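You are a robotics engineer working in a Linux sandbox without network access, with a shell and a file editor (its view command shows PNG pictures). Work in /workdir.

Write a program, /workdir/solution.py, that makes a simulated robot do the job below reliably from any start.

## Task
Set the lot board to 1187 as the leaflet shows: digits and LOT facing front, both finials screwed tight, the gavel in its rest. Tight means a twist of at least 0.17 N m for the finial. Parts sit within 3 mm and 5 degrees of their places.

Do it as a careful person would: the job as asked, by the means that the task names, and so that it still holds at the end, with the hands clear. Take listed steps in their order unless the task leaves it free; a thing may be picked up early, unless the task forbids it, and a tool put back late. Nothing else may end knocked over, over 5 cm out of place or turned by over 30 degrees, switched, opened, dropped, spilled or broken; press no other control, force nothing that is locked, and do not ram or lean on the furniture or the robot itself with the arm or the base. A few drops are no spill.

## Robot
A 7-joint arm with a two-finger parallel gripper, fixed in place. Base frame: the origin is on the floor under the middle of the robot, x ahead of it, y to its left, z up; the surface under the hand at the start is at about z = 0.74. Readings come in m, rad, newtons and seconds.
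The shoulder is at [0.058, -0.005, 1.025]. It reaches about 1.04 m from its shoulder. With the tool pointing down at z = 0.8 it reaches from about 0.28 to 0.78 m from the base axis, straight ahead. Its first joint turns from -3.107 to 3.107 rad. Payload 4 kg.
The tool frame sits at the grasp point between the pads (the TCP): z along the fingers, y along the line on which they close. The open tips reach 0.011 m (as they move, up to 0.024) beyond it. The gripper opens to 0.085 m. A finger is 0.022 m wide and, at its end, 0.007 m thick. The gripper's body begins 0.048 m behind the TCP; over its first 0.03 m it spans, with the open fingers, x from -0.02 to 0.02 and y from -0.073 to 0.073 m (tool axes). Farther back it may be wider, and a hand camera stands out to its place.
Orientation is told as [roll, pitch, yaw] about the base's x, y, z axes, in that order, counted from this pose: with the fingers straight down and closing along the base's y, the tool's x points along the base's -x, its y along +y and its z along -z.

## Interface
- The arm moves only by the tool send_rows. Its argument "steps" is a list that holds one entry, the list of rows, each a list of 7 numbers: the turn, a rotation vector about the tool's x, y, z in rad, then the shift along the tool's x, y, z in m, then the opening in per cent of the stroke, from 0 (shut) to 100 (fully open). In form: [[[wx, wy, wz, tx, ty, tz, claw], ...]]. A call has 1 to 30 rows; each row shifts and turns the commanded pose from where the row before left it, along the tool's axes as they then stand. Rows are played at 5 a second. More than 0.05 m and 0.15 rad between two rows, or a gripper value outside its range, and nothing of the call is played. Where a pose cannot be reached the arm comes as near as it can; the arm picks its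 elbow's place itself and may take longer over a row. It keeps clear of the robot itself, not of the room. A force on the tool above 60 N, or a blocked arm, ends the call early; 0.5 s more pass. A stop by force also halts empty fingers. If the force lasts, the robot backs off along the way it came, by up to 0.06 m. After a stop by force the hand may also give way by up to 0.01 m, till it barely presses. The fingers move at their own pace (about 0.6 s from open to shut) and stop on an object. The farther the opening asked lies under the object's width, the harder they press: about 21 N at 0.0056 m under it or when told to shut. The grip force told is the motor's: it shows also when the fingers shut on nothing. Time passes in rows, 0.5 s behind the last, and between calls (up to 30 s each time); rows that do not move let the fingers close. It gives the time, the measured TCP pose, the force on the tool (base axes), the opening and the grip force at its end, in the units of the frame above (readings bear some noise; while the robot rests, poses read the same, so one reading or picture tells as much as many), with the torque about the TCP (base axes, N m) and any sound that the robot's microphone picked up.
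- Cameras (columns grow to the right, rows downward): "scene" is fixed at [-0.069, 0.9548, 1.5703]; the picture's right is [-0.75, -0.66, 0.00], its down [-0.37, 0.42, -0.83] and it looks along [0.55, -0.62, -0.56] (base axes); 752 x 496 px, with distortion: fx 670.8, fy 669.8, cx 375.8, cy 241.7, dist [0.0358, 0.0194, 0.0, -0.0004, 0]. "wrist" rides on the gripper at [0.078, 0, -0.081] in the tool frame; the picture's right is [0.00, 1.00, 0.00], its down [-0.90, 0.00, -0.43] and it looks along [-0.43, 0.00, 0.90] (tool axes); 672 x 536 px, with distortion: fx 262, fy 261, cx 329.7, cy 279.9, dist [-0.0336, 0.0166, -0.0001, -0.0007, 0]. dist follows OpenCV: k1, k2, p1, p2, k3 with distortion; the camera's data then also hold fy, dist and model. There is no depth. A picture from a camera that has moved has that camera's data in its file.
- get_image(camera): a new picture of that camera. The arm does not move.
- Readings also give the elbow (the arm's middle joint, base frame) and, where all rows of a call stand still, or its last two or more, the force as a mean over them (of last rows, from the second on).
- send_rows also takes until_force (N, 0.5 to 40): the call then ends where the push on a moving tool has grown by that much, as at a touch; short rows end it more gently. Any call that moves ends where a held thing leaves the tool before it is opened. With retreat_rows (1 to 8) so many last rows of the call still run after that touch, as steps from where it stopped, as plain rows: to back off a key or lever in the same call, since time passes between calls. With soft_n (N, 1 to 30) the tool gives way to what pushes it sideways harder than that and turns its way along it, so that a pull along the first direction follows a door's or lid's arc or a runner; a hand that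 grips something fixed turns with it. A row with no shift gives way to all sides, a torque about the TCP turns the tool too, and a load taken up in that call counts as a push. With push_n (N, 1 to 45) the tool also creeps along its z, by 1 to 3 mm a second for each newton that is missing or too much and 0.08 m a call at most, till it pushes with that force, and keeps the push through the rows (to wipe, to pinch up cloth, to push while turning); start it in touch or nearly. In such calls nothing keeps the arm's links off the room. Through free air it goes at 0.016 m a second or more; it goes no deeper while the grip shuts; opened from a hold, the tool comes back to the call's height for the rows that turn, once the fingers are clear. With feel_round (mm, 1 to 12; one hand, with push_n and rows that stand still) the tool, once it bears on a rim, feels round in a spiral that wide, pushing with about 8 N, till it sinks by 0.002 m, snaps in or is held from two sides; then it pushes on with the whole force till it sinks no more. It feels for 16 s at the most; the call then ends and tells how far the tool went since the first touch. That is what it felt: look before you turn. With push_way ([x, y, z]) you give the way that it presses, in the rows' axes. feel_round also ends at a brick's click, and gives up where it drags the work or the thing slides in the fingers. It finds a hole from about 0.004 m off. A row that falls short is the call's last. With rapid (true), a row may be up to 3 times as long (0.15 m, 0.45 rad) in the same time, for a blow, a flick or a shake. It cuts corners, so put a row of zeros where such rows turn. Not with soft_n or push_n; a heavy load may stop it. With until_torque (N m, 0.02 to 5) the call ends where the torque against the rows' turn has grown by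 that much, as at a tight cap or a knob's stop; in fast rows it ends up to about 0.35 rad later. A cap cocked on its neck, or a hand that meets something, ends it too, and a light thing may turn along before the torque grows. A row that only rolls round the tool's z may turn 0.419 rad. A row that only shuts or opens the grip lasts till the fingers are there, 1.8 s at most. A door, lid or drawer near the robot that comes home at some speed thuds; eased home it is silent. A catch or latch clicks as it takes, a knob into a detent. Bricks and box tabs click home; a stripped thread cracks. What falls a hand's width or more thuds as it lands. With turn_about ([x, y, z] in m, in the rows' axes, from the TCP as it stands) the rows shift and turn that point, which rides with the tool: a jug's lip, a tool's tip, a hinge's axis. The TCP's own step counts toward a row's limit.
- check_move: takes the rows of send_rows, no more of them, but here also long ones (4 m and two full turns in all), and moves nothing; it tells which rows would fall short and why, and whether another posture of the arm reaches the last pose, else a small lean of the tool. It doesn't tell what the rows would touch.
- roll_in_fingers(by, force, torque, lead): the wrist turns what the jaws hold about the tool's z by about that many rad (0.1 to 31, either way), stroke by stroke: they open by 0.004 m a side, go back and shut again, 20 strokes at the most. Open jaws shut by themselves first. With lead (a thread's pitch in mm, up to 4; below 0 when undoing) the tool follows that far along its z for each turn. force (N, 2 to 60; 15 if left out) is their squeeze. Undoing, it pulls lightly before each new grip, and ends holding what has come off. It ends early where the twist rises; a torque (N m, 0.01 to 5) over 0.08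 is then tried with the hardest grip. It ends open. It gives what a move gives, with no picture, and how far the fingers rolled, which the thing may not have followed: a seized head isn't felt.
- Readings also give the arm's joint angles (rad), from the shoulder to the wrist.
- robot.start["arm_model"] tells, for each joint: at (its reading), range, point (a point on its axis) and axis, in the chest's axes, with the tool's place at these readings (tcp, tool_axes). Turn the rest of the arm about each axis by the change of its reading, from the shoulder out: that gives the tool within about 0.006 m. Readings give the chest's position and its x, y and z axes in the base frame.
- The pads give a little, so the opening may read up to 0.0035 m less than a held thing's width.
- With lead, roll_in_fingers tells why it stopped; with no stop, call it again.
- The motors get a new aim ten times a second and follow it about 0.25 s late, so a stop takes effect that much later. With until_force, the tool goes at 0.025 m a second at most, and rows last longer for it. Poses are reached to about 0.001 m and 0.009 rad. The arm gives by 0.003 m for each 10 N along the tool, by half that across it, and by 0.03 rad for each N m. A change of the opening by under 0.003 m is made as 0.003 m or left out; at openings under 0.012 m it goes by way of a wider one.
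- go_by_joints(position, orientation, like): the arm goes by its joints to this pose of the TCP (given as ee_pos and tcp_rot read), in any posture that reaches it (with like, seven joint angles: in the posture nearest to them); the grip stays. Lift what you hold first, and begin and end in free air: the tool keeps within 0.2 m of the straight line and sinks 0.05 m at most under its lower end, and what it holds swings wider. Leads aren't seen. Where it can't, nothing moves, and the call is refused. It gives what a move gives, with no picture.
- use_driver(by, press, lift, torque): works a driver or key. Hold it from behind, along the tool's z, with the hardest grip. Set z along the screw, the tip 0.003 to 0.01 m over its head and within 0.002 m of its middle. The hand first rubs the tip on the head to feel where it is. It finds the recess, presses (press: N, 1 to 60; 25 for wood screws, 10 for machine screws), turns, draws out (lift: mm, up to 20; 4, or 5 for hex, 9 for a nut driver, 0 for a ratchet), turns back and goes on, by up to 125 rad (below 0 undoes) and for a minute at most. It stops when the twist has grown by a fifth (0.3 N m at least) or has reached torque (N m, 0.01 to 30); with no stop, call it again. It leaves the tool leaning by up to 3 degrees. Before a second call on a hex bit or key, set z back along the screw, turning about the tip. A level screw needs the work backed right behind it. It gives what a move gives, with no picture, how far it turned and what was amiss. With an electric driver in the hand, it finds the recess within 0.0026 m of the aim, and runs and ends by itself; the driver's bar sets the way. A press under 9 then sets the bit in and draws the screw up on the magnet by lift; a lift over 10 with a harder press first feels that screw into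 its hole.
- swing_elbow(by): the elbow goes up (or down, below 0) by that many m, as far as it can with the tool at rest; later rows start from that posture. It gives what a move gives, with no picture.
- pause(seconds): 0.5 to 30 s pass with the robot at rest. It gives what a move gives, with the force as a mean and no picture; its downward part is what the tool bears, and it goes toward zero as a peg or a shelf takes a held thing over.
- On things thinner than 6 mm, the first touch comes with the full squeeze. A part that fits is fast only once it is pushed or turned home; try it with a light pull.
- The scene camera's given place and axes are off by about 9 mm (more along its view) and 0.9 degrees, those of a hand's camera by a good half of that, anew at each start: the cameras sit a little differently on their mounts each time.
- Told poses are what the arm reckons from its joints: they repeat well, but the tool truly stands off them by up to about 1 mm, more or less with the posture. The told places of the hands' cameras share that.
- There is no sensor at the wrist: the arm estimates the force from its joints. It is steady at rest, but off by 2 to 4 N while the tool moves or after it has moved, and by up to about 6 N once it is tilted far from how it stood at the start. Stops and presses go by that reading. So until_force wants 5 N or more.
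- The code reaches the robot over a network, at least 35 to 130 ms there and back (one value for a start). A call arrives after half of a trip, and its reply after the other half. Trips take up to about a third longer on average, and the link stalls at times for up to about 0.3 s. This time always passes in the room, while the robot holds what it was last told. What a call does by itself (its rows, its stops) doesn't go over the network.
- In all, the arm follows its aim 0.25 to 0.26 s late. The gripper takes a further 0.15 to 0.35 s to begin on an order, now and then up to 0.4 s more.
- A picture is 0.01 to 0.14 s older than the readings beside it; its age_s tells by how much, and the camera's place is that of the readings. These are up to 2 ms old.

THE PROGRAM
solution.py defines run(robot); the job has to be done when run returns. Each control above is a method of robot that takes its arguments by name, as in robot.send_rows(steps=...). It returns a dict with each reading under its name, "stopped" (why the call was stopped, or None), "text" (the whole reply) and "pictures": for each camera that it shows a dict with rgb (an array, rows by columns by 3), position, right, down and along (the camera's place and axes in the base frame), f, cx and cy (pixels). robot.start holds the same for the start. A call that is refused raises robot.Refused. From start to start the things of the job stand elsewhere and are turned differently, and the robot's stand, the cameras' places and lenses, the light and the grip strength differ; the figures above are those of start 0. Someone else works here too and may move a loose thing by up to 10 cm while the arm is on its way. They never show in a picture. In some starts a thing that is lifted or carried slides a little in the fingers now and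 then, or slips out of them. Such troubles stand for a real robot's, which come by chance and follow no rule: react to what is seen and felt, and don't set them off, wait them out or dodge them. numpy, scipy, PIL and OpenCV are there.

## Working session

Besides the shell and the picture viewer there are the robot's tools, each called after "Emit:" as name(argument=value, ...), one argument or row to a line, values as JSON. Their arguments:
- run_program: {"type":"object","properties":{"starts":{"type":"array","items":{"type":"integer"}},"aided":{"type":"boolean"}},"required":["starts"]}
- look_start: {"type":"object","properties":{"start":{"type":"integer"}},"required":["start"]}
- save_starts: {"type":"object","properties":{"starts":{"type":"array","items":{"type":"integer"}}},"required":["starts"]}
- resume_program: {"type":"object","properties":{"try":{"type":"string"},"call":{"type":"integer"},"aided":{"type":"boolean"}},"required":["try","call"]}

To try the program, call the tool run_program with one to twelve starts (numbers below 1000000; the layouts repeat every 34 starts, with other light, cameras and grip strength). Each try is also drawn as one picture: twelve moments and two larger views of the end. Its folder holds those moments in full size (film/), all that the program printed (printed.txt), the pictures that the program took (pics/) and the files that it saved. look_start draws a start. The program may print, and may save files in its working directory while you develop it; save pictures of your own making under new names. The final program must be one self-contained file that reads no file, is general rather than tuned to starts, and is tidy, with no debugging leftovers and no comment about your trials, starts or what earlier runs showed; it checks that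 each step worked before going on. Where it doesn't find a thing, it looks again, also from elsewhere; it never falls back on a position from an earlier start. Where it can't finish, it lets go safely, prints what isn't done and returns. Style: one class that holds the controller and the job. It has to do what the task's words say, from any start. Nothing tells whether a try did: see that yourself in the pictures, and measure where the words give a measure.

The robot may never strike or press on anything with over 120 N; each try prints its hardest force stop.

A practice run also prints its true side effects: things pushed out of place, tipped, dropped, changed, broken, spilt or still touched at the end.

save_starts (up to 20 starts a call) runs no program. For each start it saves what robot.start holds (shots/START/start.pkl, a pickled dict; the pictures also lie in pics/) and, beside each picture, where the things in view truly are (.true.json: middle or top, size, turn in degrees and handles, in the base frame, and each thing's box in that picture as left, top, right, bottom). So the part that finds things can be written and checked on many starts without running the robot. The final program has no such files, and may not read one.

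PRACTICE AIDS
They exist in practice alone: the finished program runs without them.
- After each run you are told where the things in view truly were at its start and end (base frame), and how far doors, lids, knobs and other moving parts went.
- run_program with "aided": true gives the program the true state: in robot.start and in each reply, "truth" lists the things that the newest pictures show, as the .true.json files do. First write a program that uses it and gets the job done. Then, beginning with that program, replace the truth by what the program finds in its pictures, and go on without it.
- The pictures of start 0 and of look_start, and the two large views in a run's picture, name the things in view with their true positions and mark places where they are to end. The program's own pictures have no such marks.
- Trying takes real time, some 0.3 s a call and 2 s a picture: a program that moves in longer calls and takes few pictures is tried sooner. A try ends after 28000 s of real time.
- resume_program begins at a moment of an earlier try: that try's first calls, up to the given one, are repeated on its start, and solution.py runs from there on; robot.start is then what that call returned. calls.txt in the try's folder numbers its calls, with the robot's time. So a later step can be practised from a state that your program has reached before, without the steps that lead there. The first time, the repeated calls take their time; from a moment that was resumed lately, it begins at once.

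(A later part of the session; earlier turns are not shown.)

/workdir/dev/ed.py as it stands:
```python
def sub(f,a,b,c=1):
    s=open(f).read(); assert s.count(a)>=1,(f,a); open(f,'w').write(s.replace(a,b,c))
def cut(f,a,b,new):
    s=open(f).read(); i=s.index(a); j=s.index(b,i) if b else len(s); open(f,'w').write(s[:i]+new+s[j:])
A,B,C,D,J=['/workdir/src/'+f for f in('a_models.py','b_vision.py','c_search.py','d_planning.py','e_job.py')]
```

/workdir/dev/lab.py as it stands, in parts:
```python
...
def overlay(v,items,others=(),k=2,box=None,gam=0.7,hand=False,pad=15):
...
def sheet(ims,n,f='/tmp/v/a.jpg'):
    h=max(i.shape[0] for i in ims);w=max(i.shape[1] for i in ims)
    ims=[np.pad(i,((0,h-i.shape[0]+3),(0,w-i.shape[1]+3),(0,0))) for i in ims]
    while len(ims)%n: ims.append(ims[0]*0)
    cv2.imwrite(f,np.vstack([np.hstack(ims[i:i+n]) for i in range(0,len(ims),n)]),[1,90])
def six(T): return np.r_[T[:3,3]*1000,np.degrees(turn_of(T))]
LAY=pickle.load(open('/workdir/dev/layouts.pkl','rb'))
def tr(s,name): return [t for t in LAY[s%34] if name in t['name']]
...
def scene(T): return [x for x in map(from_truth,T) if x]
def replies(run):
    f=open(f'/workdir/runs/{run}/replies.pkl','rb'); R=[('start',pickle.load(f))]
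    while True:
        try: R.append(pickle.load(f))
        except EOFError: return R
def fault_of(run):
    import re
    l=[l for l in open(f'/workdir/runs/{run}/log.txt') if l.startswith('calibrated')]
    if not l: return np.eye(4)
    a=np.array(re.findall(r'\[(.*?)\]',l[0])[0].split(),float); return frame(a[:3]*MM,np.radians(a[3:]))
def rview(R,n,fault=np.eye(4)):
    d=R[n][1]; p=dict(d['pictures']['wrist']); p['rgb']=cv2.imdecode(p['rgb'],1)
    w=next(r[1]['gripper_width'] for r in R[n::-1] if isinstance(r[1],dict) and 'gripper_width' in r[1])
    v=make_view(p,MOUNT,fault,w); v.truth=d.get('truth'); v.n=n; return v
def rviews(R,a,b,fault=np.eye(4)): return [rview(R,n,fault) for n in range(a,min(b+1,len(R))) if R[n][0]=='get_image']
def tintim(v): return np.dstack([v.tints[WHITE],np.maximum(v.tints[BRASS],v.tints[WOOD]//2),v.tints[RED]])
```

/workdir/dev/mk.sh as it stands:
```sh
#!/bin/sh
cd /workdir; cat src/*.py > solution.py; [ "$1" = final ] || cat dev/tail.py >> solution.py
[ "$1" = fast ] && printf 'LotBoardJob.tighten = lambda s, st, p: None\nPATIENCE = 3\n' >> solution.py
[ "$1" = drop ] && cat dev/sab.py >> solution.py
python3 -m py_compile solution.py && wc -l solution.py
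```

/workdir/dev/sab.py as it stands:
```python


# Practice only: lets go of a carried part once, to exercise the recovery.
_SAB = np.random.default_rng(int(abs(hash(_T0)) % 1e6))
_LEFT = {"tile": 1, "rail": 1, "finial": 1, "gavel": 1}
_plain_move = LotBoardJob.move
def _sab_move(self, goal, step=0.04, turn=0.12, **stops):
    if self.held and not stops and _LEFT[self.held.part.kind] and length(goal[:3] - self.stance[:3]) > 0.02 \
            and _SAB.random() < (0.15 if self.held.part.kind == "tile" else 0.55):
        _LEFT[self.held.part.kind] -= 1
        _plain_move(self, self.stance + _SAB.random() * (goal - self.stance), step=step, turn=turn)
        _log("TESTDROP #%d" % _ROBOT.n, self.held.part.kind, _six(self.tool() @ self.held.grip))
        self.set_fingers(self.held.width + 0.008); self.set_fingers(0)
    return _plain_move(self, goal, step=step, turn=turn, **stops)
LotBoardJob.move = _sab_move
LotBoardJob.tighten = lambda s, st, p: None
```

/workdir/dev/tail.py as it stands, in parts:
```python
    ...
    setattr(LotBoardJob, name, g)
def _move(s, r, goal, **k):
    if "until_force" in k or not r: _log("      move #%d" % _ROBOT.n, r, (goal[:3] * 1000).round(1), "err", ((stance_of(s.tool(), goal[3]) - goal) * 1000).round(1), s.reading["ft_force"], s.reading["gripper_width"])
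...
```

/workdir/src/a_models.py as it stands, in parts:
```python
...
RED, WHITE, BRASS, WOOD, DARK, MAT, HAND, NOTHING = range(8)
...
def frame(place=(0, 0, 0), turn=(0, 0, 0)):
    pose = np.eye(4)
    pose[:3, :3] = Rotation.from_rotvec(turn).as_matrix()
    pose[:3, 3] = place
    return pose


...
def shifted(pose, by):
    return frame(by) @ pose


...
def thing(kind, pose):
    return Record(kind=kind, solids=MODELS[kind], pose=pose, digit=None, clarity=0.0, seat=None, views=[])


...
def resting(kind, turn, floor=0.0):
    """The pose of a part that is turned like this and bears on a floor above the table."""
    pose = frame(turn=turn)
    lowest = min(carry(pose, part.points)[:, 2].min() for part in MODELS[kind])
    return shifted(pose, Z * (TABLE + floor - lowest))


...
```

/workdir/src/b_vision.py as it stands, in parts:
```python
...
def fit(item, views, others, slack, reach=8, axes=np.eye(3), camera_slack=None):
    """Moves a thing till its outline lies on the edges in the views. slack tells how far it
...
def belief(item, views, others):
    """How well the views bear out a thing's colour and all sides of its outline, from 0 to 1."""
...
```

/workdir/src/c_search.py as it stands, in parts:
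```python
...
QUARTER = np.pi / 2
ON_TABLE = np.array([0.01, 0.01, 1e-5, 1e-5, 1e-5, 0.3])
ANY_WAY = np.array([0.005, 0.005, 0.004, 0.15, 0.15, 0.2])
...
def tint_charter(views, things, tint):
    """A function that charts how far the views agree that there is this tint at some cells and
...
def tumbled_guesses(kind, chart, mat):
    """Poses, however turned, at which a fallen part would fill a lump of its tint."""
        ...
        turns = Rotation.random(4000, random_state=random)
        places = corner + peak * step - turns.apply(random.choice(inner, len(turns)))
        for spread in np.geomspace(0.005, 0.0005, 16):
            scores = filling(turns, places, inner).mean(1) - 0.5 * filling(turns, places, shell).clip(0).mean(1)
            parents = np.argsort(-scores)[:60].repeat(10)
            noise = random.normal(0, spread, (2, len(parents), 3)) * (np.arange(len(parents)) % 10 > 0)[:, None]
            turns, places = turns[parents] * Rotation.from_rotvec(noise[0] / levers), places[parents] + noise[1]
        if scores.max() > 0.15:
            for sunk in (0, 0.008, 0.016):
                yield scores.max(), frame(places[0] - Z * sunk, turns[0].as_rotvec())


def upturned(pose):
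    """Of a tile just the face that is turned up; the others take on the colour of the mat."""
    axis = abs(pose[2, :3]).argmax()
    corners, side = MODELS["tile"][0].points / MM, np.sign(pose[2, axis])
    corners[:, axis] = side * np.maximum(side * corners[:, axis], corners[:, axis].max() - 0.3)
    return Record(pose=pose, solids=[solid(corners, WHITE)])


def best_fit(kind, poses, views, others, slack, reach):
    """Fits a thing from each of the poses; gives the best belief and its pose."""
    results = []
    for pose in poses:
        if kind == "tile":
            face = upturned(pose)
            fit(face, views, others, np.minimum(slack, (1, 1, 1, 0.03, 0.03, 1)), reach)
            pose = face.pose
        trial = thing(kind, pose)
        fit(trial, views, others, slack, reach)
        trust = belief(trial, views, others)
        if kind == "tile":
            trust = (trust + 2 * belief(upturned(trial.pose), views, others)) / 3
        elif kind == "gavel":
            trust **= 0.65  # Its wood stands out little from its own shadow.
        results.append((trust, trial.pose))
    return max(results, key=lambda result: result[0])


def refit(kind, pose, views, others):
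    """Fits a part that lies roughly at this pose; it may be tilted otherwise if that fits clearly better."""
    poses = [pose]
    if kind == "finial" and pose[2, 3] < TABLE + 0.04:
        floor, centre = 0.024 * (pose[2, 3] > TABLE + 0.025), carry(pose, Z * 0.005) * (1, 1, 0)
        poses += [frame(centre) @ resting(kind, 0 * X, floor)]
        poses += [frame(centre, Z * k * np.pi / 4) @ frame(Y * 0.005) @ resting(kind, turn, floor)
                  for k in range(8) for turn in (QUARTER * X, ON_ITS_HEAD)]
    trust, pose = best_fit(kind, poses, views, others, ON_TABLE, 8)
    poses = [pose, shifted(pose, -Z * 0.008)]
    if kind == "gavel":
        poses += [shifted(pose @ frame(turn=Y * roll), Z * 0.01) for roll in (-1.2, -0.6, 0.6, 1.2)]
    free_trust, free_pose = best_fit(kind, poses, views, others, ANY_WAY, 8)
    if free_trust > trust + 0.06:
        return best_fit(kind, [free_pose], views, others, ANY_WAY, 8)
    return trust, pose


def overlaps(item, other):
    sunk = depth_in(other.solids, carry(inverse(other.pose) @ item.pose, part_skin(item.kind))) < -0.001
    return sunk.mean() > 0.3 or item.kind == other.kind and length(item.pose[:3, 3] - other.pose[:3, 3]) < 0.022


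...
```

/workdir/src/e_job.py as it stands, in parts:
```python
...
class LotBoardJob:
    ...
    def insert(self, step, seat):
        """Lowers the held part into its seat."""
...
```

View /tmp/v/a.jpg

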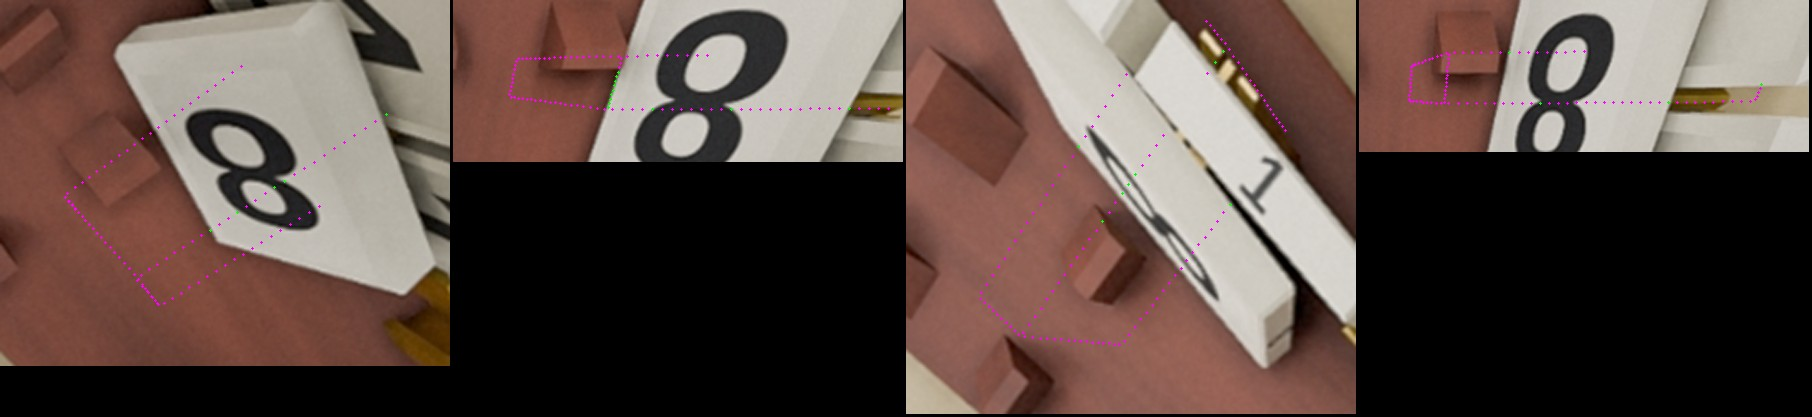

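```bash
cd /workdir && rm -f /tmp/v/a.jpg; cat > /tmp/t3.py <<'EOF'
import sys,re; sys.path.insert(0,'/workdir/dev')
from lab import *
run='027_start21'; R=replies(run); F=fault_of(run)
V=[rview(R,k,F) for n in (118,167) for k in [k for k in range(n,n-14,-1) if R[k][0]=='get_image'][:2]]
sc=scene(V[0].truth); b=[a for a in sc if a.kind=='board']; oth=b+[a for a in sc if a.kind=='tile' and 'one' in a.name]
print([t for t in V[0].truth if 'eight' in t['name']])
p=frame((.650,.104,0),Z*np.radians(176))@resting('tile',QUARTER*X,.024)
t,q=best_fit('tile',[p],V,oth,ON_TABLE,8); print(t,six(q), belief(thing('tile',q),V,oth),belief(upturned(q),V,oth),[overlaps(thing('tile',q),o) for o in oth])
p2=frame((.653,.099,0),Z*np.radians(180))@resting('tile',QUARTER*X,.024)
for reach in (8,12,16):
    t,q2=best_fit('tile',[p2],V,oth,ON_TABLE,reach); print(t,six(q2))
a=thing('tile',q); a2=thing('tile',best_fit('tile',[p2],V,oth,ON_TABLE,8)[1]); sheet([overlay(v,[x],oth,k=420,box='auto',pad=30) for x in (a,a2) for v in V],4)
EOF
python3 /tmp/t3.py
```

```text
[{'name': 'number eight tile', 'centre': [0.65, 0.104, 0.787], 'size': [0.046, 0.01, 0.07], 'yaw': 176.0, 'tilt': 90, 'foot_top_z': [0.764, 0.811]}]
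0.22710887251900422 [651.27 103.31 787.     4.39 125.23 125.23] 0.17061931576793102 0.2553536508945408 [False, np.False_, np.False_]
0.2661738453140595 [655.14 105.49 787.     2.6  126.09 126.09]
0.2557805441178533 [655.2  105.66 787.     3.28 125.76 125.76]
0.25690099579094455 [655.18 105.65 787.     3.27 125.77 125.77]
```

View /tmp/v/a.jpg

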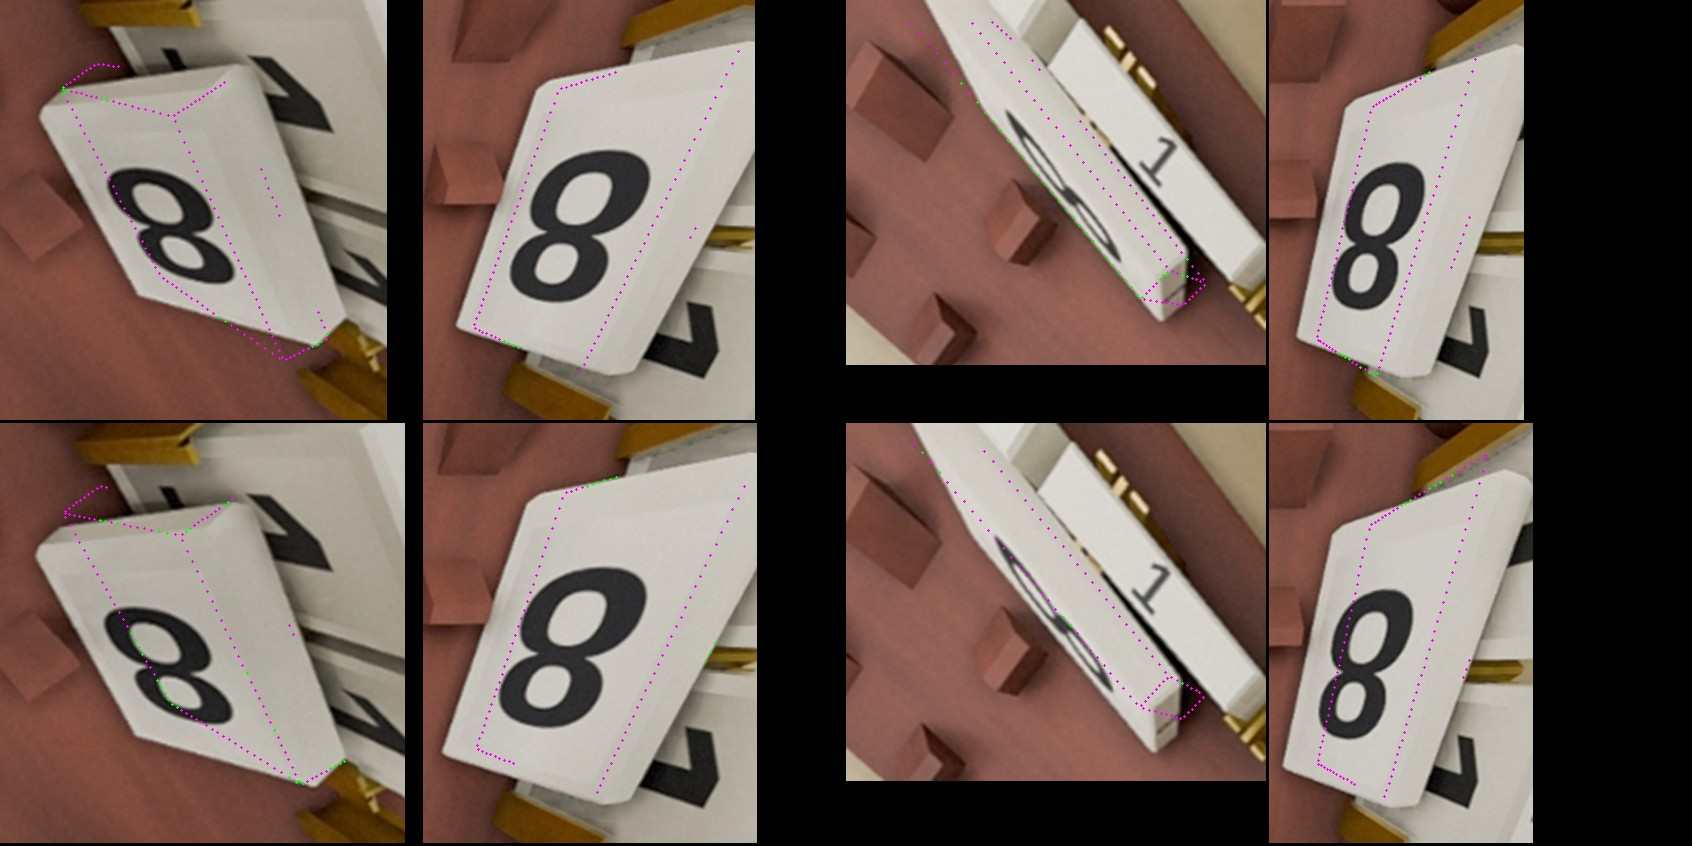

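```bash
cd /workdir && rm -f /tmp/v/a.jpg; cat > /tmp/t3.py <<'EOF'
import sys,re; sys.path.insert(0,'/workdir/dev')
from lab import *
run='027_start21'; R=replies(run); F=fault_of(run)
V=[rview(R,k,F) for n in (118,167) for k in [k for k in range(n,n-14,-1) if R[k][0]=='get_image'][:2]]
sc=scene(V[0].truth); b=[a for a in sc if a.kind=='board']; oth=b+[a for a in sc if a.kind=='tile' and 'one' in a.name]
chart=tint_charter(V,oth,WHITE); area=np.array([.645,.104])+[[-.063],[.063]]
best=[]
for s,pp in tumbled_guesses('tile',chart,area):
    t,q=best_fit('tile',[pp],V,oth,ANY_WAY,8); a=thing('tile',pp); fit(a,V,oth,ANY_WAY,8); b1=belief(a,V,oth); fit(a,V,oth,ANY_WAY,8)
    print(round(s,2),six(pp).round(0),'best_fit %.2f'%t,six(q).round(0),'plain %.2f %.2f up %.2f'%(b1,belief(a,V,oth),belief(upturned(a.pose),V,oth)),six(a.pose).round(0)); best.append((belief(a,V,oth),a))
a=max(best,key=lambda x:x[0])[1]
sheet([overlay(v,[a],oth,k=420,box='auto',pad=30) for v in V],4)
EOF
python3 /tmp/t3.py
```

```text
0.54 [ 647.  102.  784.    8. -127.  108.] best_fit 0.24 [ 647.  103.  782.    4. -125.  116.] plain 0.37 0.40 up 0.17 [ 647.  104.  782.    5. -118.  121.]
0.54 [ 647.  102.  776.    8. -127.  108.] best_fit 0.22 [ 647.  104.  782.    5. -123.  118.] plain 0.45 0.45 up 0.14 [ 647.  104.  776.   15. -116.  115.]
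0.54 [ 647.  102.  768.    8. -127.  108.] best_fit 0.23 [ 646.  105.  772.    4. -120.  115.] plain 0.45 0.45 up 0.13 [ 644.  104.  770.   16. -116.  114.]
0.54 [ 647.  102.  784.    9. -128.  106.] best_fit 0.24 [ 647.  103.  782.    5. -125.  116.] plain 0.41 0.59 up 0.31 [ 650.  104.  787.   16. -115.  114.]
0.54 [ 647.  102.  776.    9. -128.  106.] best_fit 0.22 [ 647.  103.  782.    5. -124.  117.] plain 0.45 0.45 up 0.14 [ 647.  104.  776.   15. -116.  115.]
0.54 [ 647.  102.  768.    9. -128.  106.] best_fit 0.25 [ 644.  104.  770.   15. -116.  114.] plain 0.45 0.46 up 0.14 [ 644.  104.  770.   16. -116.  114.]
0.54 [ 647.  102.  784.    8. -128.  108.] best_fit 0.22 [ 647.  103.  782.    5. -124.  117.] plain 0.38 0.39 up 0.13 [ 647.  104.  782.    5. -122.  118.]
0.54 [ 647.  102.  776.    8. -128.  108.] best_fit 0.22 [ 647.  104.  782.    5. -123.  117.] plain 0.45 0.45 up 0.14 [ 647.  104.  776.   15. -116.  115.]
0.54 [ 647.  102.  768.    8. -128.  108.] best_fit 0.23 [ 646.  105.  772.    4. -120.  115.] plain 0.45 0.45 up 0.13 [ 644.  104.  770.   16. -116.  114.]
0.37 [656.  86. 834.  22.   8.  -8.] best_fit 0.20 [656.  88. 834.  19.   9.  -6.] plain 0.17 0.20 up 0.26 [657.  86. 831.  11.   7.  -5.]
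0.37 [656.  86. 826.  22.   8.  -8.] best_fit 0.17 [657.  85. 828.  16.   6.  -6.] plain 0.12 0.19 up 0.16 [657.  86. 828.  15.   6.  -6.]
0.37 [656.  86. 818.  22.   8.  -8.] best_fit 0.15 [653.  88. 820.  23.  10.  -7.] plain 0.14 0.15 up 0.16 [653.  87. 818.  20.   9.  -6.]
0.46 [ 650.  109.  792.  -11. -166.  -34.] best_fit 0.26 [ 649.  108.  790.  -10. -167.  -32.] plain 0.21 0.21 up 0.26 [ 649.  110.  791.   -9. -168.  -29.]
0.46 [ 650.  109.  784.  -11. -166.  -34.] best_fit 0.16 [ 648.  108.  787.  -10. -168.  -33.] plain 0.18 0.22 up 0.11 [ 648.  109.  788.   -9. -168.  -27.]
0.46 [ 650.  109.  776.  -11. -166.  -34.] best_fit 0.15 [ 649.  103.  775.  -21. -168.  -30.] plain 0.15 0.17 up 0.15 [ 649.  110.  775.   -1. -163.  -44.]
```

View /tmp/v/a.jpg

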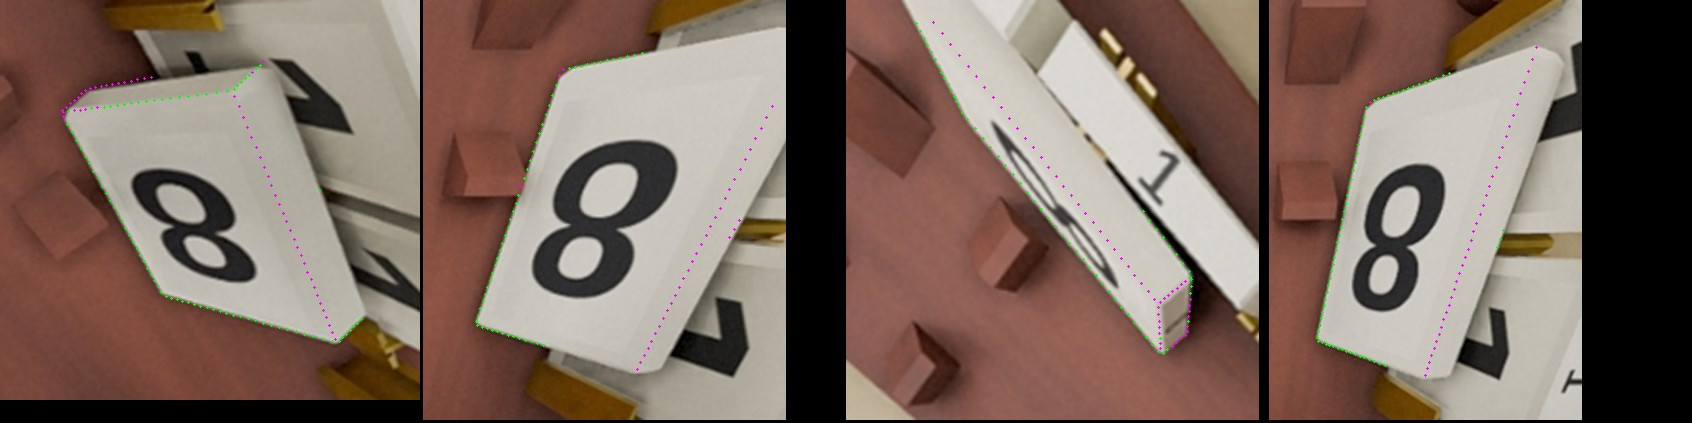

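```bash
cd /workdir && (python3 dev/t_stock.py tile 027_start21 027_start14 027_start7 027_start32 025_start19 023_start31 027_start16 027_start12 > /tmp/before.txt 2>&1); cat > /tmp/e9.py <<'EOF'
import sys; sys.path.insert(0,'/workdir/dev')
from ed import *
cut(C,'def best_fit','def refit','''def best_fit(kind, poses, views, others, slack, reach):
    """Fits a thing from each of the poses; gives the best belief and its pose."""
    results = []
    if kind == "tile":
        faces = [upturned(pose) for pose in poses]
        for face in faces:
            fit(face, views, others, np.minimum(slack, (1, 1, 1, 0.03, 0.03, 1)), reach)
        poses = [face.pose for face in faces] + list(poses) * (slack is ANY_WAY)
    for pose in poses:
        trial = thing(kind, pose)
        fit(trial, views, others, slack, reach)
        trust = belief(trial, views, others)
        if kind == "tile":
            trust = max(trust, (trust + 2 * belief(upturned(trial.pose), views, others)) / 3)
        elif kind == "gavel":
            trust **= 0.65  # Its wood stands out little from its own shadow.
        results.append((trust, trial.pose))
    return max(results, key=lambda result: result[0])


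''')
sub(C,'for sunk in (0, 0.008, 0.016):','for sunk in (-0.005, 0, 0.008, 0.016):')
EOF
python3 /tmp/e9.py; python3 dev/t_stock.py tile 027_start21 027_start14 027_start7 027_start32 025_start19 023_start31 027_start16 027_start12 > /tmp/after.txt 2>&1; paste -d'\n' /tmp/before.txt /tmp/after.txt | cut -c1-200
```

```text
Still running in the background as job /tmp/bash_jobs.1000/5c2856fdb3dd (pid 9929).
```

```bash
cat /tmp/bash_jobs.1000/5c2856fdb3dd/stdout | cut -c1-170
```

```text
027_start21 #30 0.2(0.75) 0.5(0.75) 0.3(0.73) 0.3(0.72) 0.6(0.69) 0.5(0.65) MISSED [] 21s
027_start21 #30 0.2(0.75) 0.5(0.75) 0.3(0.73) 0.3(0.72) 0.6(0.69) 0.5(0.65) MISSED [] 20s
027_start21 #113 0.6(0.80) 0.8(0.77) 0.8(0.74) 6.4(0.44) MISSED [] 23s
027_start21 #113 0.6(0.80) 0.8(0.77) 0.8(0.74) 6.4(0.59) MISSED [] 25s
027_start21 #138 0.6(0.76) 1.0(0.70) 0.8(0.70) 9.5(0.37) MISSED [] 23s
027_start21 #138 0.6(0.76) 1.0(0.70) 0.8(0.70) 10.5(0.58) MISSED [] 24s
027_start21 #163 0.9(0.79) 0.4(0.77) 0.8(0.75) 6.6(0.42) MISSED [] 23s
027_start21 #163 0.9(0.79) 0.4(0.77) 0.8(0.75) 5.6(0.57) MISSED [] 23s
027_start21 #187 0.6(0.79) 0.6(0.78) 0.8(0.73) FALSE[661. 103. 769.](0.41) MISSED [([0.65, 0.104, 0.787], 90)] 21s
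027_start21 #187 0.6(0.79) 0.6(0.78) 0.8(0.73) 3.9(0.55) MISSED [] 24s
027_start21 #212 0.2(0.78) 0.6(0.72) 0.8(0.70) 11.1(0.40) MISSED [] 22s
027_start21 #212 0.2(0.78) 0.6(0.72) 0.8(0.70) 0.8(0.70) MISSED [] 25s
027_start21 #241 0.8(0.77) 1.1(0.77) 0.5(0.75) 6.2(0.37) MISSED [] 23s
027_start21 #241 0.8(0.77) 1.1(0.77) 0.5(0.78) 6.2(0.51) MISSED [] 26s
027_start21 #264 0.5(0.80) 0.7(0.77) 0.9(0.73) 6.0(0.44) MISSED [] 22s
027_start21 #264 0.5(0.80) 0.7(0.77) 0.9(0.73) 6.9(0.60) MISSED [] 25s
027_start21 #287 0.6(0.76) 0.9(0.71) 0.8(0.70) 10.7(0.38) MISSED [] 22s
027_start21 #287 0.6(0.76) 0.9(0.71) 0.8(0.70) 0.4(0.71) MISSED [] 25s
027_start21 #315 0.8(0.77) 0.9(0.78) 0.6(0.77) 6.9(0.42) MISSED [] 22s
027_start21 #315 0.8(0.77) 0.9(0.78) 0.6(0.77) 5.5(0.57) MISSED [] 25s
027_start14 #30 0.3(0.81) 0.2(0.81) 0.7(0.76) 0.4(0.79) 0.8(0.75) 0.2(0.73) MISSED [] 21s
027_start14 #30 0.3(0.81) 0.2(0.81) 0.7(0.76) 0.4(0.79) 0.8(0.75) 0.2(0.73) MISSED [] 20s
027_start14 #69 0.7(0.81) 0.3(0.82) 0.1(0.78) 0.5(0.77) 0.3(0.67) 0.3(0.90) MISSED [] 23s
027_start14 #69 0.7(0.81) 0.3(0.82) 0.1(0.78) 0.5(0.77) 0.3(0.67) 0.3(0.90) MISSED [] 25s
027_start14 #126 0.2(0.84) 0.2(0.79) 0.1(0.69) 0.8(0.89) MISSED [([0.396, 0.434, 0.783], 0)] 22s
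027_start14 #126 0.2(0.84) 0.2(0.79) 0.1(0.69) 0.9(0.89) MISSED [([0.396, 0.434, 0.783], 0)] 25s
027_start14 #276 0.4(0.78) 0.3(0.74) MISSED [] 14s
027_start14 #276 0.4(0.78) 0.3(0.74) MISSED [] 14s
027_start14 #304 0.4(0.82) 0.5(0.73) MISSED [] 13s
027_start14 #304 0.4(0.82) 0.5(0.73) MISSED [] 12s
027_start14 #391 0.5(0.80) 0.4(0.66) MISSED [] 14s
027_start14 #391 0.5(0.80) 0.4(0.66) MISSED [] 13s
027_start14 #435 0.3(0.80) 0.4(0.82) MISSED [] 14s
027_start14 #435 0.3(0.80) 0.4(0.82) MISSED [] 14s
027_start14 #489 0.4(0.80) 0.4(0.66) MISSED [] 16s
027_start14 #489 0.4(0.80) 0.4(0.66) MISSED [] 15s
027_start7 #30 1.6(0.75) 1.6(0.72) 1.6(0.72) 1.6(0.65) 1.2(0.65) 0.9(0.64) MISSED [] 22s
027_start7 #30 1.6(0.75) 1.6(0.72) 1.6(0.72) 1.6(0.65) 1.2(0.65) 0.9(0.64) MISSED [] 22s
027_start7 #107 1.1(0.77) 1.4(0.71) 1.0(0.70) 1.3(0.66) MISSED [] 15s
027_start7 #107 1.1(0.77) 1.4(0.71) 1.0(0.70) 1.3(0.66) MISSED [] 15s
027_start7 #165 1.3(0.92) 1.2(0.73) 1.7(0.68) MISSED [] 15s
027_start7 #165 1.3(0.92) 1.2(0.73) 1.7(0.68) MISSED [] 16s
027_start7 #205 1.2(0.89) 1.5(0.71) 1.1(0.66) MISSED [] 17s
027_start7 #205 1.2(0.89) 1.5(0.74) 1.1(0.66) MISSED [] 18s
027_start7 #330 1.7(0.71) 1.0(0.70) MISSED [] 15s
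027_start7 #330 1.7(0.71) 1.0(0.70) MISSED [] 14s
027_start7 #397 1.2(0.67) 1.5(0.70) MISSED [] 15s
027_start7 #397 1.2(0.67) 1.5(0.70) MISSED [] 14s
027_start7 #526 1.8(0.73) 1.3(0.74) MISSED [] 15s
027_start7 #526 1.8(0.73) 1.3(0.74) MISSED [] 14s
027_start32 #30 0.9(0.79) 1.6(0.84) 1.0(0.73) 0.9(0.71) 0.8(0.76) 1.4(0.72) MISSED [] 22s
027_start32 #30 0.9(0.79) 1.6(0.84) 0.9(0.71) 1.0(0.73) 0.8(0.76) 1.4(0.74) MISSED [] 22s
027_start32 #67 0.9(0.79) 1.5(0.80) 0.2(0.80) 0.8(0.76) 0.7(0.73) 8.1(0.60) MISSED [] 15s
027_start32 #67 1.5(0.88) 0.9(0.79) 0.2(0.80) 0.8(0.76) 0.7(0.73) 8.1(0.60) MISSED [] 15s
027_start32 #196 1.2(0.82) 0.3(0.69) MISSED [] 13s
027_start32 #196 1.2(0.82) 0.3(0.69) MISSED [] 14s
027_start32 #260 1.1(0.82) 0.6(0.71) MISSED [] 14s
027_start32 #260 1.1(0.82) 0.6(0.76) MISSED [] 15s
027_start32 #363 1.0(0.80) 0.4(0.78) MISSED [] 13s
027_start32 #363 1.0(0.80) 0.4(0.78) MISSED [] 14s
025_start19 #29 1.1(0.72) 1.8(0.73) 1.6(0.73) 1.7(0.70) 1.8(0.60) 1.6(0.63) MISSED [] 19s
025_start19 #29 1.1(0.72) 1.8(0.73) 1.6(0.73) 1.7(0.70) 1.8(0.60) 1.6(0.63) MISSED [] 20s
025_start19 #111 2.4(0.74) 2.2(0.72) 1.6(0.69) 2.1(0.66) MISSED [] 19s
025_start19 #111 2.4(0.74) 2.2(0.72) 1.6(0.69) 2.0(0.77) MISSED [] 23s
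025_start19 #234 1.8(0.72) 2.1(0.71) MISSED [] 12s
025_start19 #234 1.8(0.72) 2.1(0.71) MISSED [] 12s
025_start19 #293 1.3(0.72) 1.9(0.63) MISSED [] 14s
025_start19 #293 1.3(0.72) 1.9(0.71) MISSED [] 14s
025_start19 #395 1.6(0.75) 2.2(0.74) MISSED [] 13s
025_start19 #395 1.6(0.75) 2.2(0.74) MISSED [] 13s
023_start31 #29 0.2(0.80) 0.6(0.76) 0.2(0.74) 0.7(0.72) 0.7(0.72) 0.9(0.62) MISSED [] 30s
023_start31 #29 0.2(0.80) 0.6(0.76) 0.2(0.74) 0.7(0.72) 0.7(0.72) 0.9(0.62) MISSED [] 37s
023_start31 #123 0.5(0.73) 0.6(0.73) 0.7(0.68) 0.5(0.68) MISSED [] 15s
023_start31 #123 0.5(0.75) 0.6(0.73) 0.7(0.68) 0.5(0.68) MISSED [] 16s
023_start31 #234 0.2(0.74) 0.4(0.70) MISSED [] 15s
023_start31 #234 0.2(0.74) 0.4(0.70) MISSED [] 16s
023_start31 #329 0.7(0.74) 0.4(0.73) MISSED [] 16s
023_start31 #329 0.7(0.74) 0.4(0.74) MISSED [] 17s
027_start16 #32 1.1(0.79) 1.4(0.78) 1.5(0.75) 1.1(0.71) 1.4(0.69) 0.5(0.71) MISSED [] 19s
027_start16 #32 1.1(0.79) 1.4(0.78) 1.5(0.75) 1.1(0.71) 1.4(0.69) 0.5(0.71) MISSED [] 20s
027_start16 #139 1.8(0.84) 1.5(0.77) 0.2(0.75) MISSED [] 13s
027_start16 #139 1.8(0.84) 1.5(0.77) 0.2(0.75) MISSED [] 14s
027_start16 #199 1.0(0.82) 0.4(0.72) MISSED [] 13s
027_start16 #199 1.0(0.82) 0.4(0.72) MISSED [] 14s
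027_start16 #263 1.4(0.81) 0.4(0.69) MISSED [] 14s
027_start16 #263 1.4(0.81) 0.4(0.69) MISSED [] 15s
027_start16 #354 1.5(0.82) 0.2(0.73) MISSED [] 13s
027_start16 #354 1.5(0.82) 0.2(0.73) MISSED [] 14s
027_start16 #417 0.8(0.80) 0.5(0.74) MISSED [] 14s
027_start16 #417 0.8(0.80) 0.5(0.74) MISSED [] 15s
027_start12 #30 1.0(0.73) 0.2(0.80) 0.4(0.65) 1.0(0.72) 0.8(0.65) 0.4(0.72) MISSED [] 20s
027_start12 #30 1.0(0.73) 0.2(0.80) 0.4(0.71) 1.0(0.72) 0.8(0.66) 0.4(0.73) MISSED [] 21s
027_start12 #68 1.0(0.71) 0.3(0.73) 0.2(0.67) 0.5(0.67) 8.4(0.64) 8.0(0.63) MISSED [] 14s
027_start12 #68 0.3(0.75) 1.0(0.71) 0.2(0.67) 0.5(0.67) 8.4(0.64) 8.0(0.63) MISSED [] 14s
027_start12 #199 0.9(0.75) 0.7(0.63) MISSED [] 13s
027_start12 #199 0.9(0.75) 0.7(0.63) MISSED [] 13s
027_start12 #258 0.2(0.78) 0.3(0.67) MISSED [] 14s
027_start12 #258 0.2(0.78) 0.3(0.75) MISSED [] 14s
027_start12 #313 0.7(0.76) 0.7(0.75) MISSED [] 14s
027_start12 #313 0.7(0.76) 0.7(0.75) MISSED [] 13s
027_start12 #416 0.6(0.72) 1.0(0.66) MISSED [] 13s
027_start12 #416 0.6(0.72) 1.0(0.66) MISSED [] 13s
```

```bash
cd /workdir && python3 - <<'EOF'
import sys; sys.path.insert(0,'/workdir/dev')
from ed import *
sub(C,"    poses = [pose, shifted(pose, -Z * 0.008)]\n","    poses = [shifted(pose, Z * rise) for rise in (0, -0.008, 0.008)]\n")
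EOF
dev/mk.sh fast; sed -n '90,97p' runs/027_start21/calls.txt | cut -c1-150
```

```text
1684 solution.py
90 187.2 s send_rows
91 189.6 s send_rows
92 190.6 s send_rows
93 191.8 s send_rows
94 193.4 s send_rows
95 195.0 s send_rows
96 197.0 s send_rows
97 197.1 s get_image
```

Emit:
resume_program(
  try="027_start21",
  call=94,
  aided=true,
)

```text
start 21: the program ran to its end; ended at 198 s after 3 calls; force stops 0; side effects: none; picture: runs/028_start21/film.png
truly, at the start (base frame, m): number one tile middle [0.477, 0.264, 0.783], turned -97.0 degrees; number one tile middle [0.626, 0.246, 0.783], turned -89.0 degrees; number eight tile middle [0.625, 0.37, 0.783], turned -89.0 degrees; number seven tile middle [0.485, 0.325, 0.783], turned -97.0 degrees; header rail middle [0.689, -0.252, 0.755], turned -87.0 degrees; gavel middle [0.577, -0.28, 0.753], turned -71.0 degrees; finial middle [0.803, -0.181, 0.756], turned -79.0 degrees; finial middle [0.765, -0.127, 0.752], turned 82.0 degrees; number four tile middle [0.469, 0.202, 0.783], turned -97.0 degrees; tile holder middle [0.477, 0.264, 0.751], turned -97.0 degrees; number three tile middle [0.625, 0.308, 0.783], turned -89.0 degrees; tile holder middle [0.625, 0.308, 0.751], turned -89.0 degrees; lot board middle [0.63, 0.05, 0.808], turned -90.0 degrees
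truly, at the end (base frame, m): number one tile middle [0.669, 0.128, 0.799], turned -90.0 degrees; number one tile middle [0.669, 0.076, 0.799], turned -90.0 degrees; number eight tile middle [0.65, 0.104, 0.787], turned 176.0 degrees; number seven tile middle [0.485, 0.325, 0.783], turned -97.0 degrees; header rail middle [0.689, -0.252, 0.755], turned -87.0 degrees; gavel middle [0.577, -0.28, 0.753], turned -71.0 degrees; finial middle [0.803, -0.181, 0.756], turned -79.0 degrees; finial middle [0.765, -0.127, 0.752], turned 82.0 degrees; number four tile middle [0.469, 0.202, 0.783], turned -97.0 degrees; tile holder middle [0.477, 0.264, 0.751], turned -97.0 degrees; number three tile middle [0.625, 0.308, 0.783], turned -89.0 degrees; lot board middle [0.63, 0.05, 0.808], turned -90.0 degrees; tile holder middle [0.625, 0.308, 0.751], turned -89.0 degrees
if self.held else 0.04):
                                                             ~~~~~~~~~^^^^^^^^^^^^^^^^^^^^^^^^^^^^^^^^^^^^^
  File "solution.py", line 1663, in g
    show(self, r, *a, **k); return r
    ~~~~^^^^^^^^^^^^^^^^^^
TypeError: _move() takes 3 positional arguments but 4 were given
```

```bash
cd /workdir && sed -i 's/def _move(s, r, goal, \*\*k):/def _move(s, r, goal, *a, **k):/' dev/tail.py && dev/mk.sh fast
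```

```text
1684 solution.py
```

Emit:
resume_program(
  try="027_start21",
  call=94,
  aided=true,
)

```text
start 21: the program ran to its end; ended at 649 s after 273 calls; force stops 0; side effects: none; picture: runs/029_start21/film.png
truly, at the start (base frame, m): number one tile middle [0.477, 0.264, 0.783], turned -97.0 degrees; number one tile middle [0.626, 0.246, 0.783], turned -89.0 degrees; number eight tile middle [0.625, 0.37, 0.783], turned -89.0 degrees; number seven tile middle [0.485, 0.325, 0.783], turned -97.0 degrees; header rail middle [0.689, -0.252, 0.755], turned -87.0 degrees; gavel middle [0.577, -0.28, 0.753], turned -71.0 degrees; finial middle [0.803, -0.181, 0.756], turned -79.0 degrees; finial middle [0.765, -0.127, 0.752], turned 82.0 degrees; number four tile middle [0.469, 0.202, 0.783], turned -97.0 degrees; tile holder middle [0.477, 0.264, 0.751], turned -97.0 degrees; number three tile middle [0.625, 0.308, 0.783], turned -89.0 degrees; tile holder middle [0.625, 0.308, 0.751], turned -89.0 degrees; lot board middle [0.63, 0.05, 0.808], turned -90.0 degrees
truly, at the end (base frame, m): number one tile middle [0.669, 0.128, 0.799], turned -90.0 degrees; number one tile middle [0.669, 0.076, 0.799], turned -90.0 degrees; number eight tile middle [0.67, 0.024, 0.799], turned -91.0 degrees; number seven tile middle [0.669, -0.028, 0.799], turned -90.0 degrees; header rail middle [0.67, 0.05, 0.85], turned -90.0 degrees; gavel middle [0.602, 0.043, 0.781], turned -90.0 degrees; finial middle [0.67, -0.072, 0.887], turned -133.0 degrees; finial middle [0.669, 0.172, 0.887], turned -100.0 degrees; number four tile middle [0.469, 0.202, 0.783], turned -97.0 degrees; lot board middle [0.63, 0.05, 0.808], turned -90.0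 degrees; tile holder middle [0.477, 0.264, 0.751], turned -97.0 degrees; number three tile middle [0.625, 0.308, 0.783], turned -89.0 degrees; tile holder middle [0.625, 0.308, 0.751], turned -89.0 degrees
Done: tile 1 of 1187.
Done: tile 2 of 1187.
Done: tile 3 of 1187.
Done: tile 4 of 1187.
Done: header rail.
Done: left finial.
Done: right finial.
Done: gavel.
```

```bash
cd /workdir; sed -n '/DONE.*tile 2/,/DONE.*tile 3/p' runs/029_start21/log.txt | cut -c1-200
```

```text
DONE #39 tile 2 of 1187 t 278.5 real 136
      fit #43 refit tile 0.32 [645.9 103.1 788.9 -89.7  10.2   3.5] d [ 0.4 -0.1 -1.2  0.   0.1  0. ] ERR [-4.1 -0.9  1.9] yaw 176.0 tilt 90
      fit #43 refit tile 0.57 [650.3 103.7 786.7 -88.6  19.6  12.5] d [ 4.7  1.6  0.9 -0.1  0.2 11.7] ERR [ 0.3 -0.3 -0.3] yaw 176.0 tilt 90
      fit #43 refit tile 0.57 [650.3 103.7 786.6 -88.6  19.6  12.6] d [ 0.1  0.1  0.   0.  -0.   0.1] ERR [ 0.3 -0.3 -0.4] yaw 176.0 tilt 90
      fit #51 refit tile 0.60 [650.1 104.  786.6 -88.6  19.5  12.7] d [-0.3  0.1  0.3 -0.1 -0.1 -0. ] ERR [ 0.1 -0.  -0.4] yaw 176.0 tilt 90
      fit #51 refit tile 0.59 [653.6 103.6 785.5 -86.3  29.6  23.1] d [ 3.7 -0.3 -0.1  0.  -0.1 13.2] ERR [ 3.6 -0.4 -1.5] yaw 176.0 tilt 90
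      fit #51 refit tile 0.42 [ 645.4  103.6  768.9   18.4 -117.4  115.6] d [-0.8 -0.3  0.7  1.2 -3.4 -0. ] ERR [ -4.6  -0.4 -18.1] yaw 176.0 tilt 90
      fit #51 refit tile 0.48 [ 640.5  103.3  759.6   17.  -111.7  118.7] d [ 1.5 10.3  0.5  3.9  2.6 -0.7] ERR [ -9.5  -0.7 -27.4] yaw 176.0 tilt 90
      fit #51 refit tile 0.41 [ 640.7  103.8  759.8   15.9 -114.   117.3] d [-0.1 -0.3 -0.5 -1.9 -0.   0.9] ERR [ -9.3  -0.2 -27.2] yaw 176.0 tilt 90
  studied #51 tile 8 0.9 [650.1 104.  786.6  89.2  12.7 -19.5]
  plan tile 3 of 1187 grasp [-12.  -2.  -0.] [ 0.71 -0.71  0.  ] gap 0.01 at [ 0.64  0.1   0.79 -3.21 -0.04 -0.43] to rest [ 0.37 -0.26  0.76 -2.09  0.68 -0.39]
      fit #54 pick tile 0.81 [649.4 103.8 786.6  89.2  12.6 -19.6] d [-0.6 -0.2  0.3  0.1 -0.1 -0. ] ERR [-0.6 -0.2 -0.4] yaw 176.0 tilt 90
      fit #54 pick tile 0.61 [650.  103.9 786.6  89.2  12.7 -19.5] d [-0.1 -0.   0.1  0.  -0.  -0. ] ERR [ 0.  -0.1 -0.4] yaw 176.0 tilt 90
      move #56 True [638.2 104.8 788.7] err [-1.4 -0.4  0.  -3.8 -4.   6.3] [-0.8, -0.2, 0.2] 0.0803
  picked #57 0.0701 25.0
      move #58 True [638.2 104.8 828.7] err [-1.1  0.4  0.3 -3.8 -4.   6.3] [0.5, -1.0, -2.6] 0.0701
      grip #62 0.81 [ 379.7 -250.1  797.6   81.1   46.9   47.1] d [-1.1 -0.3  0.9  0.   0.2  0.1] ERR [-0.3 -1.1 -0.4] yaw 84.0 tilt 91
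      move #63 True [ 373.5 -260.4  772.7] err [ 0.3  0.4 -0.5 -5.6 -1.8  0.6] [1.8, -0.1, -1.2] 0.0701
      move #64 True [ 373.5 -260.4  760.2] err [-0.1 -0.  -0.3 -4.8 -2.8 -0.9] [0.3, -0.2, 0.9] 0.0701
   #67 swing_elbow out of reach, approached as far as the arm can: row 1 [2.1, 1.9, -3.5] [0.05, -0.02, 0.18] 0.0822
      fit #72 refit tile 0.59 [ 380.5 -249.8  763.    80.7   47.4   47.4] d [ 0.4  0.   0.3 -0.   0.8 -0. ] ERR [ 0.5 -0.8  0. ] yaw -30.0 tilt 90
      fit #72 refit tile 0.60 [ 380.7 -249.9  763.5   80.7   46.7   46.7] d [ 0.   0.5  0.2 -0.2 -0.9 -0.1] ERR [ 0.7 -0.9  0.5] yaw -30.0 tilt 90
      fit #80 refit tile 0.67 [ 380.5 -249.8  763.    80.9   46.7   46.7] d [ 0.   0.   0.  -0.  -0.8 -0. ] ERR [ 0.5 -0.8  0. ] yaw -30.0 tilt 90
      fit #80 refit tile 0.65 [ 380.5 -249.8  763.1   80.8   46.7   46.7] d [-0.   0.1  0.  -0.1 -0.  -0.1] ERR [ 0.5 -0.8  0.1] yaw -30.0 tilt 90
      fit #80 refit tile 0.67 [ 380.5 -249.8  763.    52.4  -90.7  -90.7] d [-0.  0. -0.  0.  0.  0.] ERR [ 0.5 -0.8  0. ] yaw -30.0 tilt 90
      fit #80 refit tile 0.65 [ 380.5 -249.8  763.1   52.4  -90.8  -90.7] d [ 0.   0.1 -0.   0.1 -0.   0.1] ERR [ 0.5 -0.8  0.1] yaw -30.0 tilt 90
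  studied #80 tile 8 0.84 [ 380.5 -249.8  763.    80.9   46.7   46.7]
  plan tile 3 of 1187 grasp [ 0. 17. 27.] [ 0.   -0.71 -0.71] gap 0.018 at [ 0.4  -0.26  0.78 -3.67  0.39  0.68] to rest [ 0.41 -0.03  0.8  -1.57  0.79 -0.  ]
DETOUR #81 [[ 0.32 -0.24  0.86 -1.57 -0.   -0.  ]
 [ 0.44 -0.28  0.82 -3.67  0.39  0.68]]
      fit #84 pick tile 0.40 [ 380.1 -249.8  763.    81.    46.6   46.6] d [-0.3  0.  -0.4  0.  -0.1  0. ] ERR [ 0.1 -0.8  0. ] yaw -30.0 tilt 90
      fit #84 pick tile 0.64 [ 379.6 -249.3  763.    80.9   46.7   46.7] d [ 0.  0. -1. -0. -0. -0.] ERR [-0.4 -0.3  0. ] yaw -30.0 tilt 90
      move #86 True [ 403.1 -262.8  780.1] err [-0.4  0.4 -0.4  1.6  0.9  7.1] [3.2, 0.7, -2.1] 0.0285
  picked #87 0.0099 24.2
      move #88 True [ 403.1 -262.8  820.1] err [-0.3  0.2 -0.9 -0.4  1.8  5.5] [2.0, -1.1, -3.6] 0.0099
   #89 swing_elbow out of reach, approached as far as the arm can: row 1 [1.9, -0.5, -1.8] [-0.01, 0.18, 0.1] 0.0099
      grip #93 0.80 [ 409.6  -10.6  808.5   -0.7    0.5 -179.9] d [ 0.3 -0.2 -1.1  0.1  0.   0. ] ERR [-0.4 -0.6 -1.5] yaw 90.0 tilt 1
      move #94 True [410.5 -26.9 814.7] err [-0.3 -0.1 -1.7 -2.1  5.3  7.1] [2.0, -1.3, -2.8] 0.0099
      move #95 True [410.5 -26.9 802.2] err [ 0.3 -0.  -1.1 -0.5  5.3  7.5] [2.2, 0.8, 0.3] 0.0099
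   #98 swing_elbow out of reach, approached as far as the arm can: row 1 [1.0, -0.9, -2.6] [0.2, 0.02, 0.15] 0.022
      fit #103 refit tile 0.71 [410.9 -10.3 775.    0.   -0.  180. ] d [-0.9  0.3 -0.  -0.  -0.  -0. ] ERR [ 0.9 -0.3 -0. ] yaw 90.0 tilt 0
      fit #103 refit tile 0.71 [ 411.3  -10.2  774.6    2.     0.  -180. ] d [-0.4 -0.1 -0.4 -0.   1.3  0.1] ERR [ 1.3 -0.2 -0.4] yaw 90.0 tilt 0
  studied #103 tile 8 0.95 [410.9 -10.3 775.    0.   -0.  180. ]
  plan tile 3 of 1187 grasp [ 0.  0. 31.] [ 0.  0. -1.] gap 0.018 at [ 0.41 -0.01  0.81 -1.57  0.    0.  ] to seat [ 0.67  0.02  0.83 -4.71  0.   -0.  ]
      fit #106 pick tile 0.82 [410.4  -9.8 775.    0.   -0.  179.7] d [ 0.5 -0.5 -0.  -0.   0.  -0.3] ERR [ 0.4  0.2 -0. ] yaw 90.0 tilt 0
      fit #106 pick tile 0.76 [410.6 -10.2 775.    0.   -0.  180. ] d [ 0.4 -0.  -0.  -0.   0.   0. ] ERR [ 0.6 -0.2 -0. ] yaw 90.0 tilt 0
      move #108 True [410.6 -10.2 806.2] err [-0.9  0.  -1.3 -4.2 -5.  -2. ] [0.8, 0.0, 0.5] 0.0279
  picked #109 0.0099 25.0
      move #110 True [410.6 -10.2 846.2] err [-0.7 -0.2 -1.7 -4.2 -5.  -2. ] [0.0, -0.9, -3.3] 0.0099
      grip #113 0.60 [669.2  23.3 862.7  -0.3  -0.1   0.6] d [ 0.5 -0.2  0.1  0.1  0.   0.1] ERR [ 0.2 -0.7  0.7] yaw -90.0 tilt 0
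      fit #113 refit_board board 0.76 [630.1  49.8 740.6   0.   -0.    0.1] d [ 0.3 -0.2  0.6  0.  -0.  -0. ] ERR [ 0.1 -0.2  0.6] yaw -90.0 tilt 0
      move #114 True [671.1  24.  879.4] err [-0.3  1.  -1.3  5.6 -9.3 -3.3] [0.2, 0.3, -1.8] 0.0099
      move #115 True [670.6  23.  874.9] err [-0.3  0.4 -1.6 -1.3 -3.6 -4.7] [1.6, 0.7, -1.3] 0.0099
      move #116 True [670.6  23.  830.9] err [-0.5  0.8 -1.3 -1.3 -3.6 -4.7] [-0.5, -0.3, 0.3] 0.0099
      fit #119 refit_board board 0.69 [629.9  49.7 740.5   0.   -0.    0.1] d [-0.2 -0.  -0.1  0.  -0.   0. ] ERR [-0.1 -0.3  0.5] yaw -90.0 tilt 0
      fit #119 inspect tile 0.91 [670.   23.6 798.6   0.4   0.1  -0.2] d [-0.  -0.2 -0.9  0.4  0.1 -0.3] ERR [-0.  -0.4 -0.4] yaw -91.0 tilt 0
DONE #119 tile 3 of 1187 t 412.0 real 300
```

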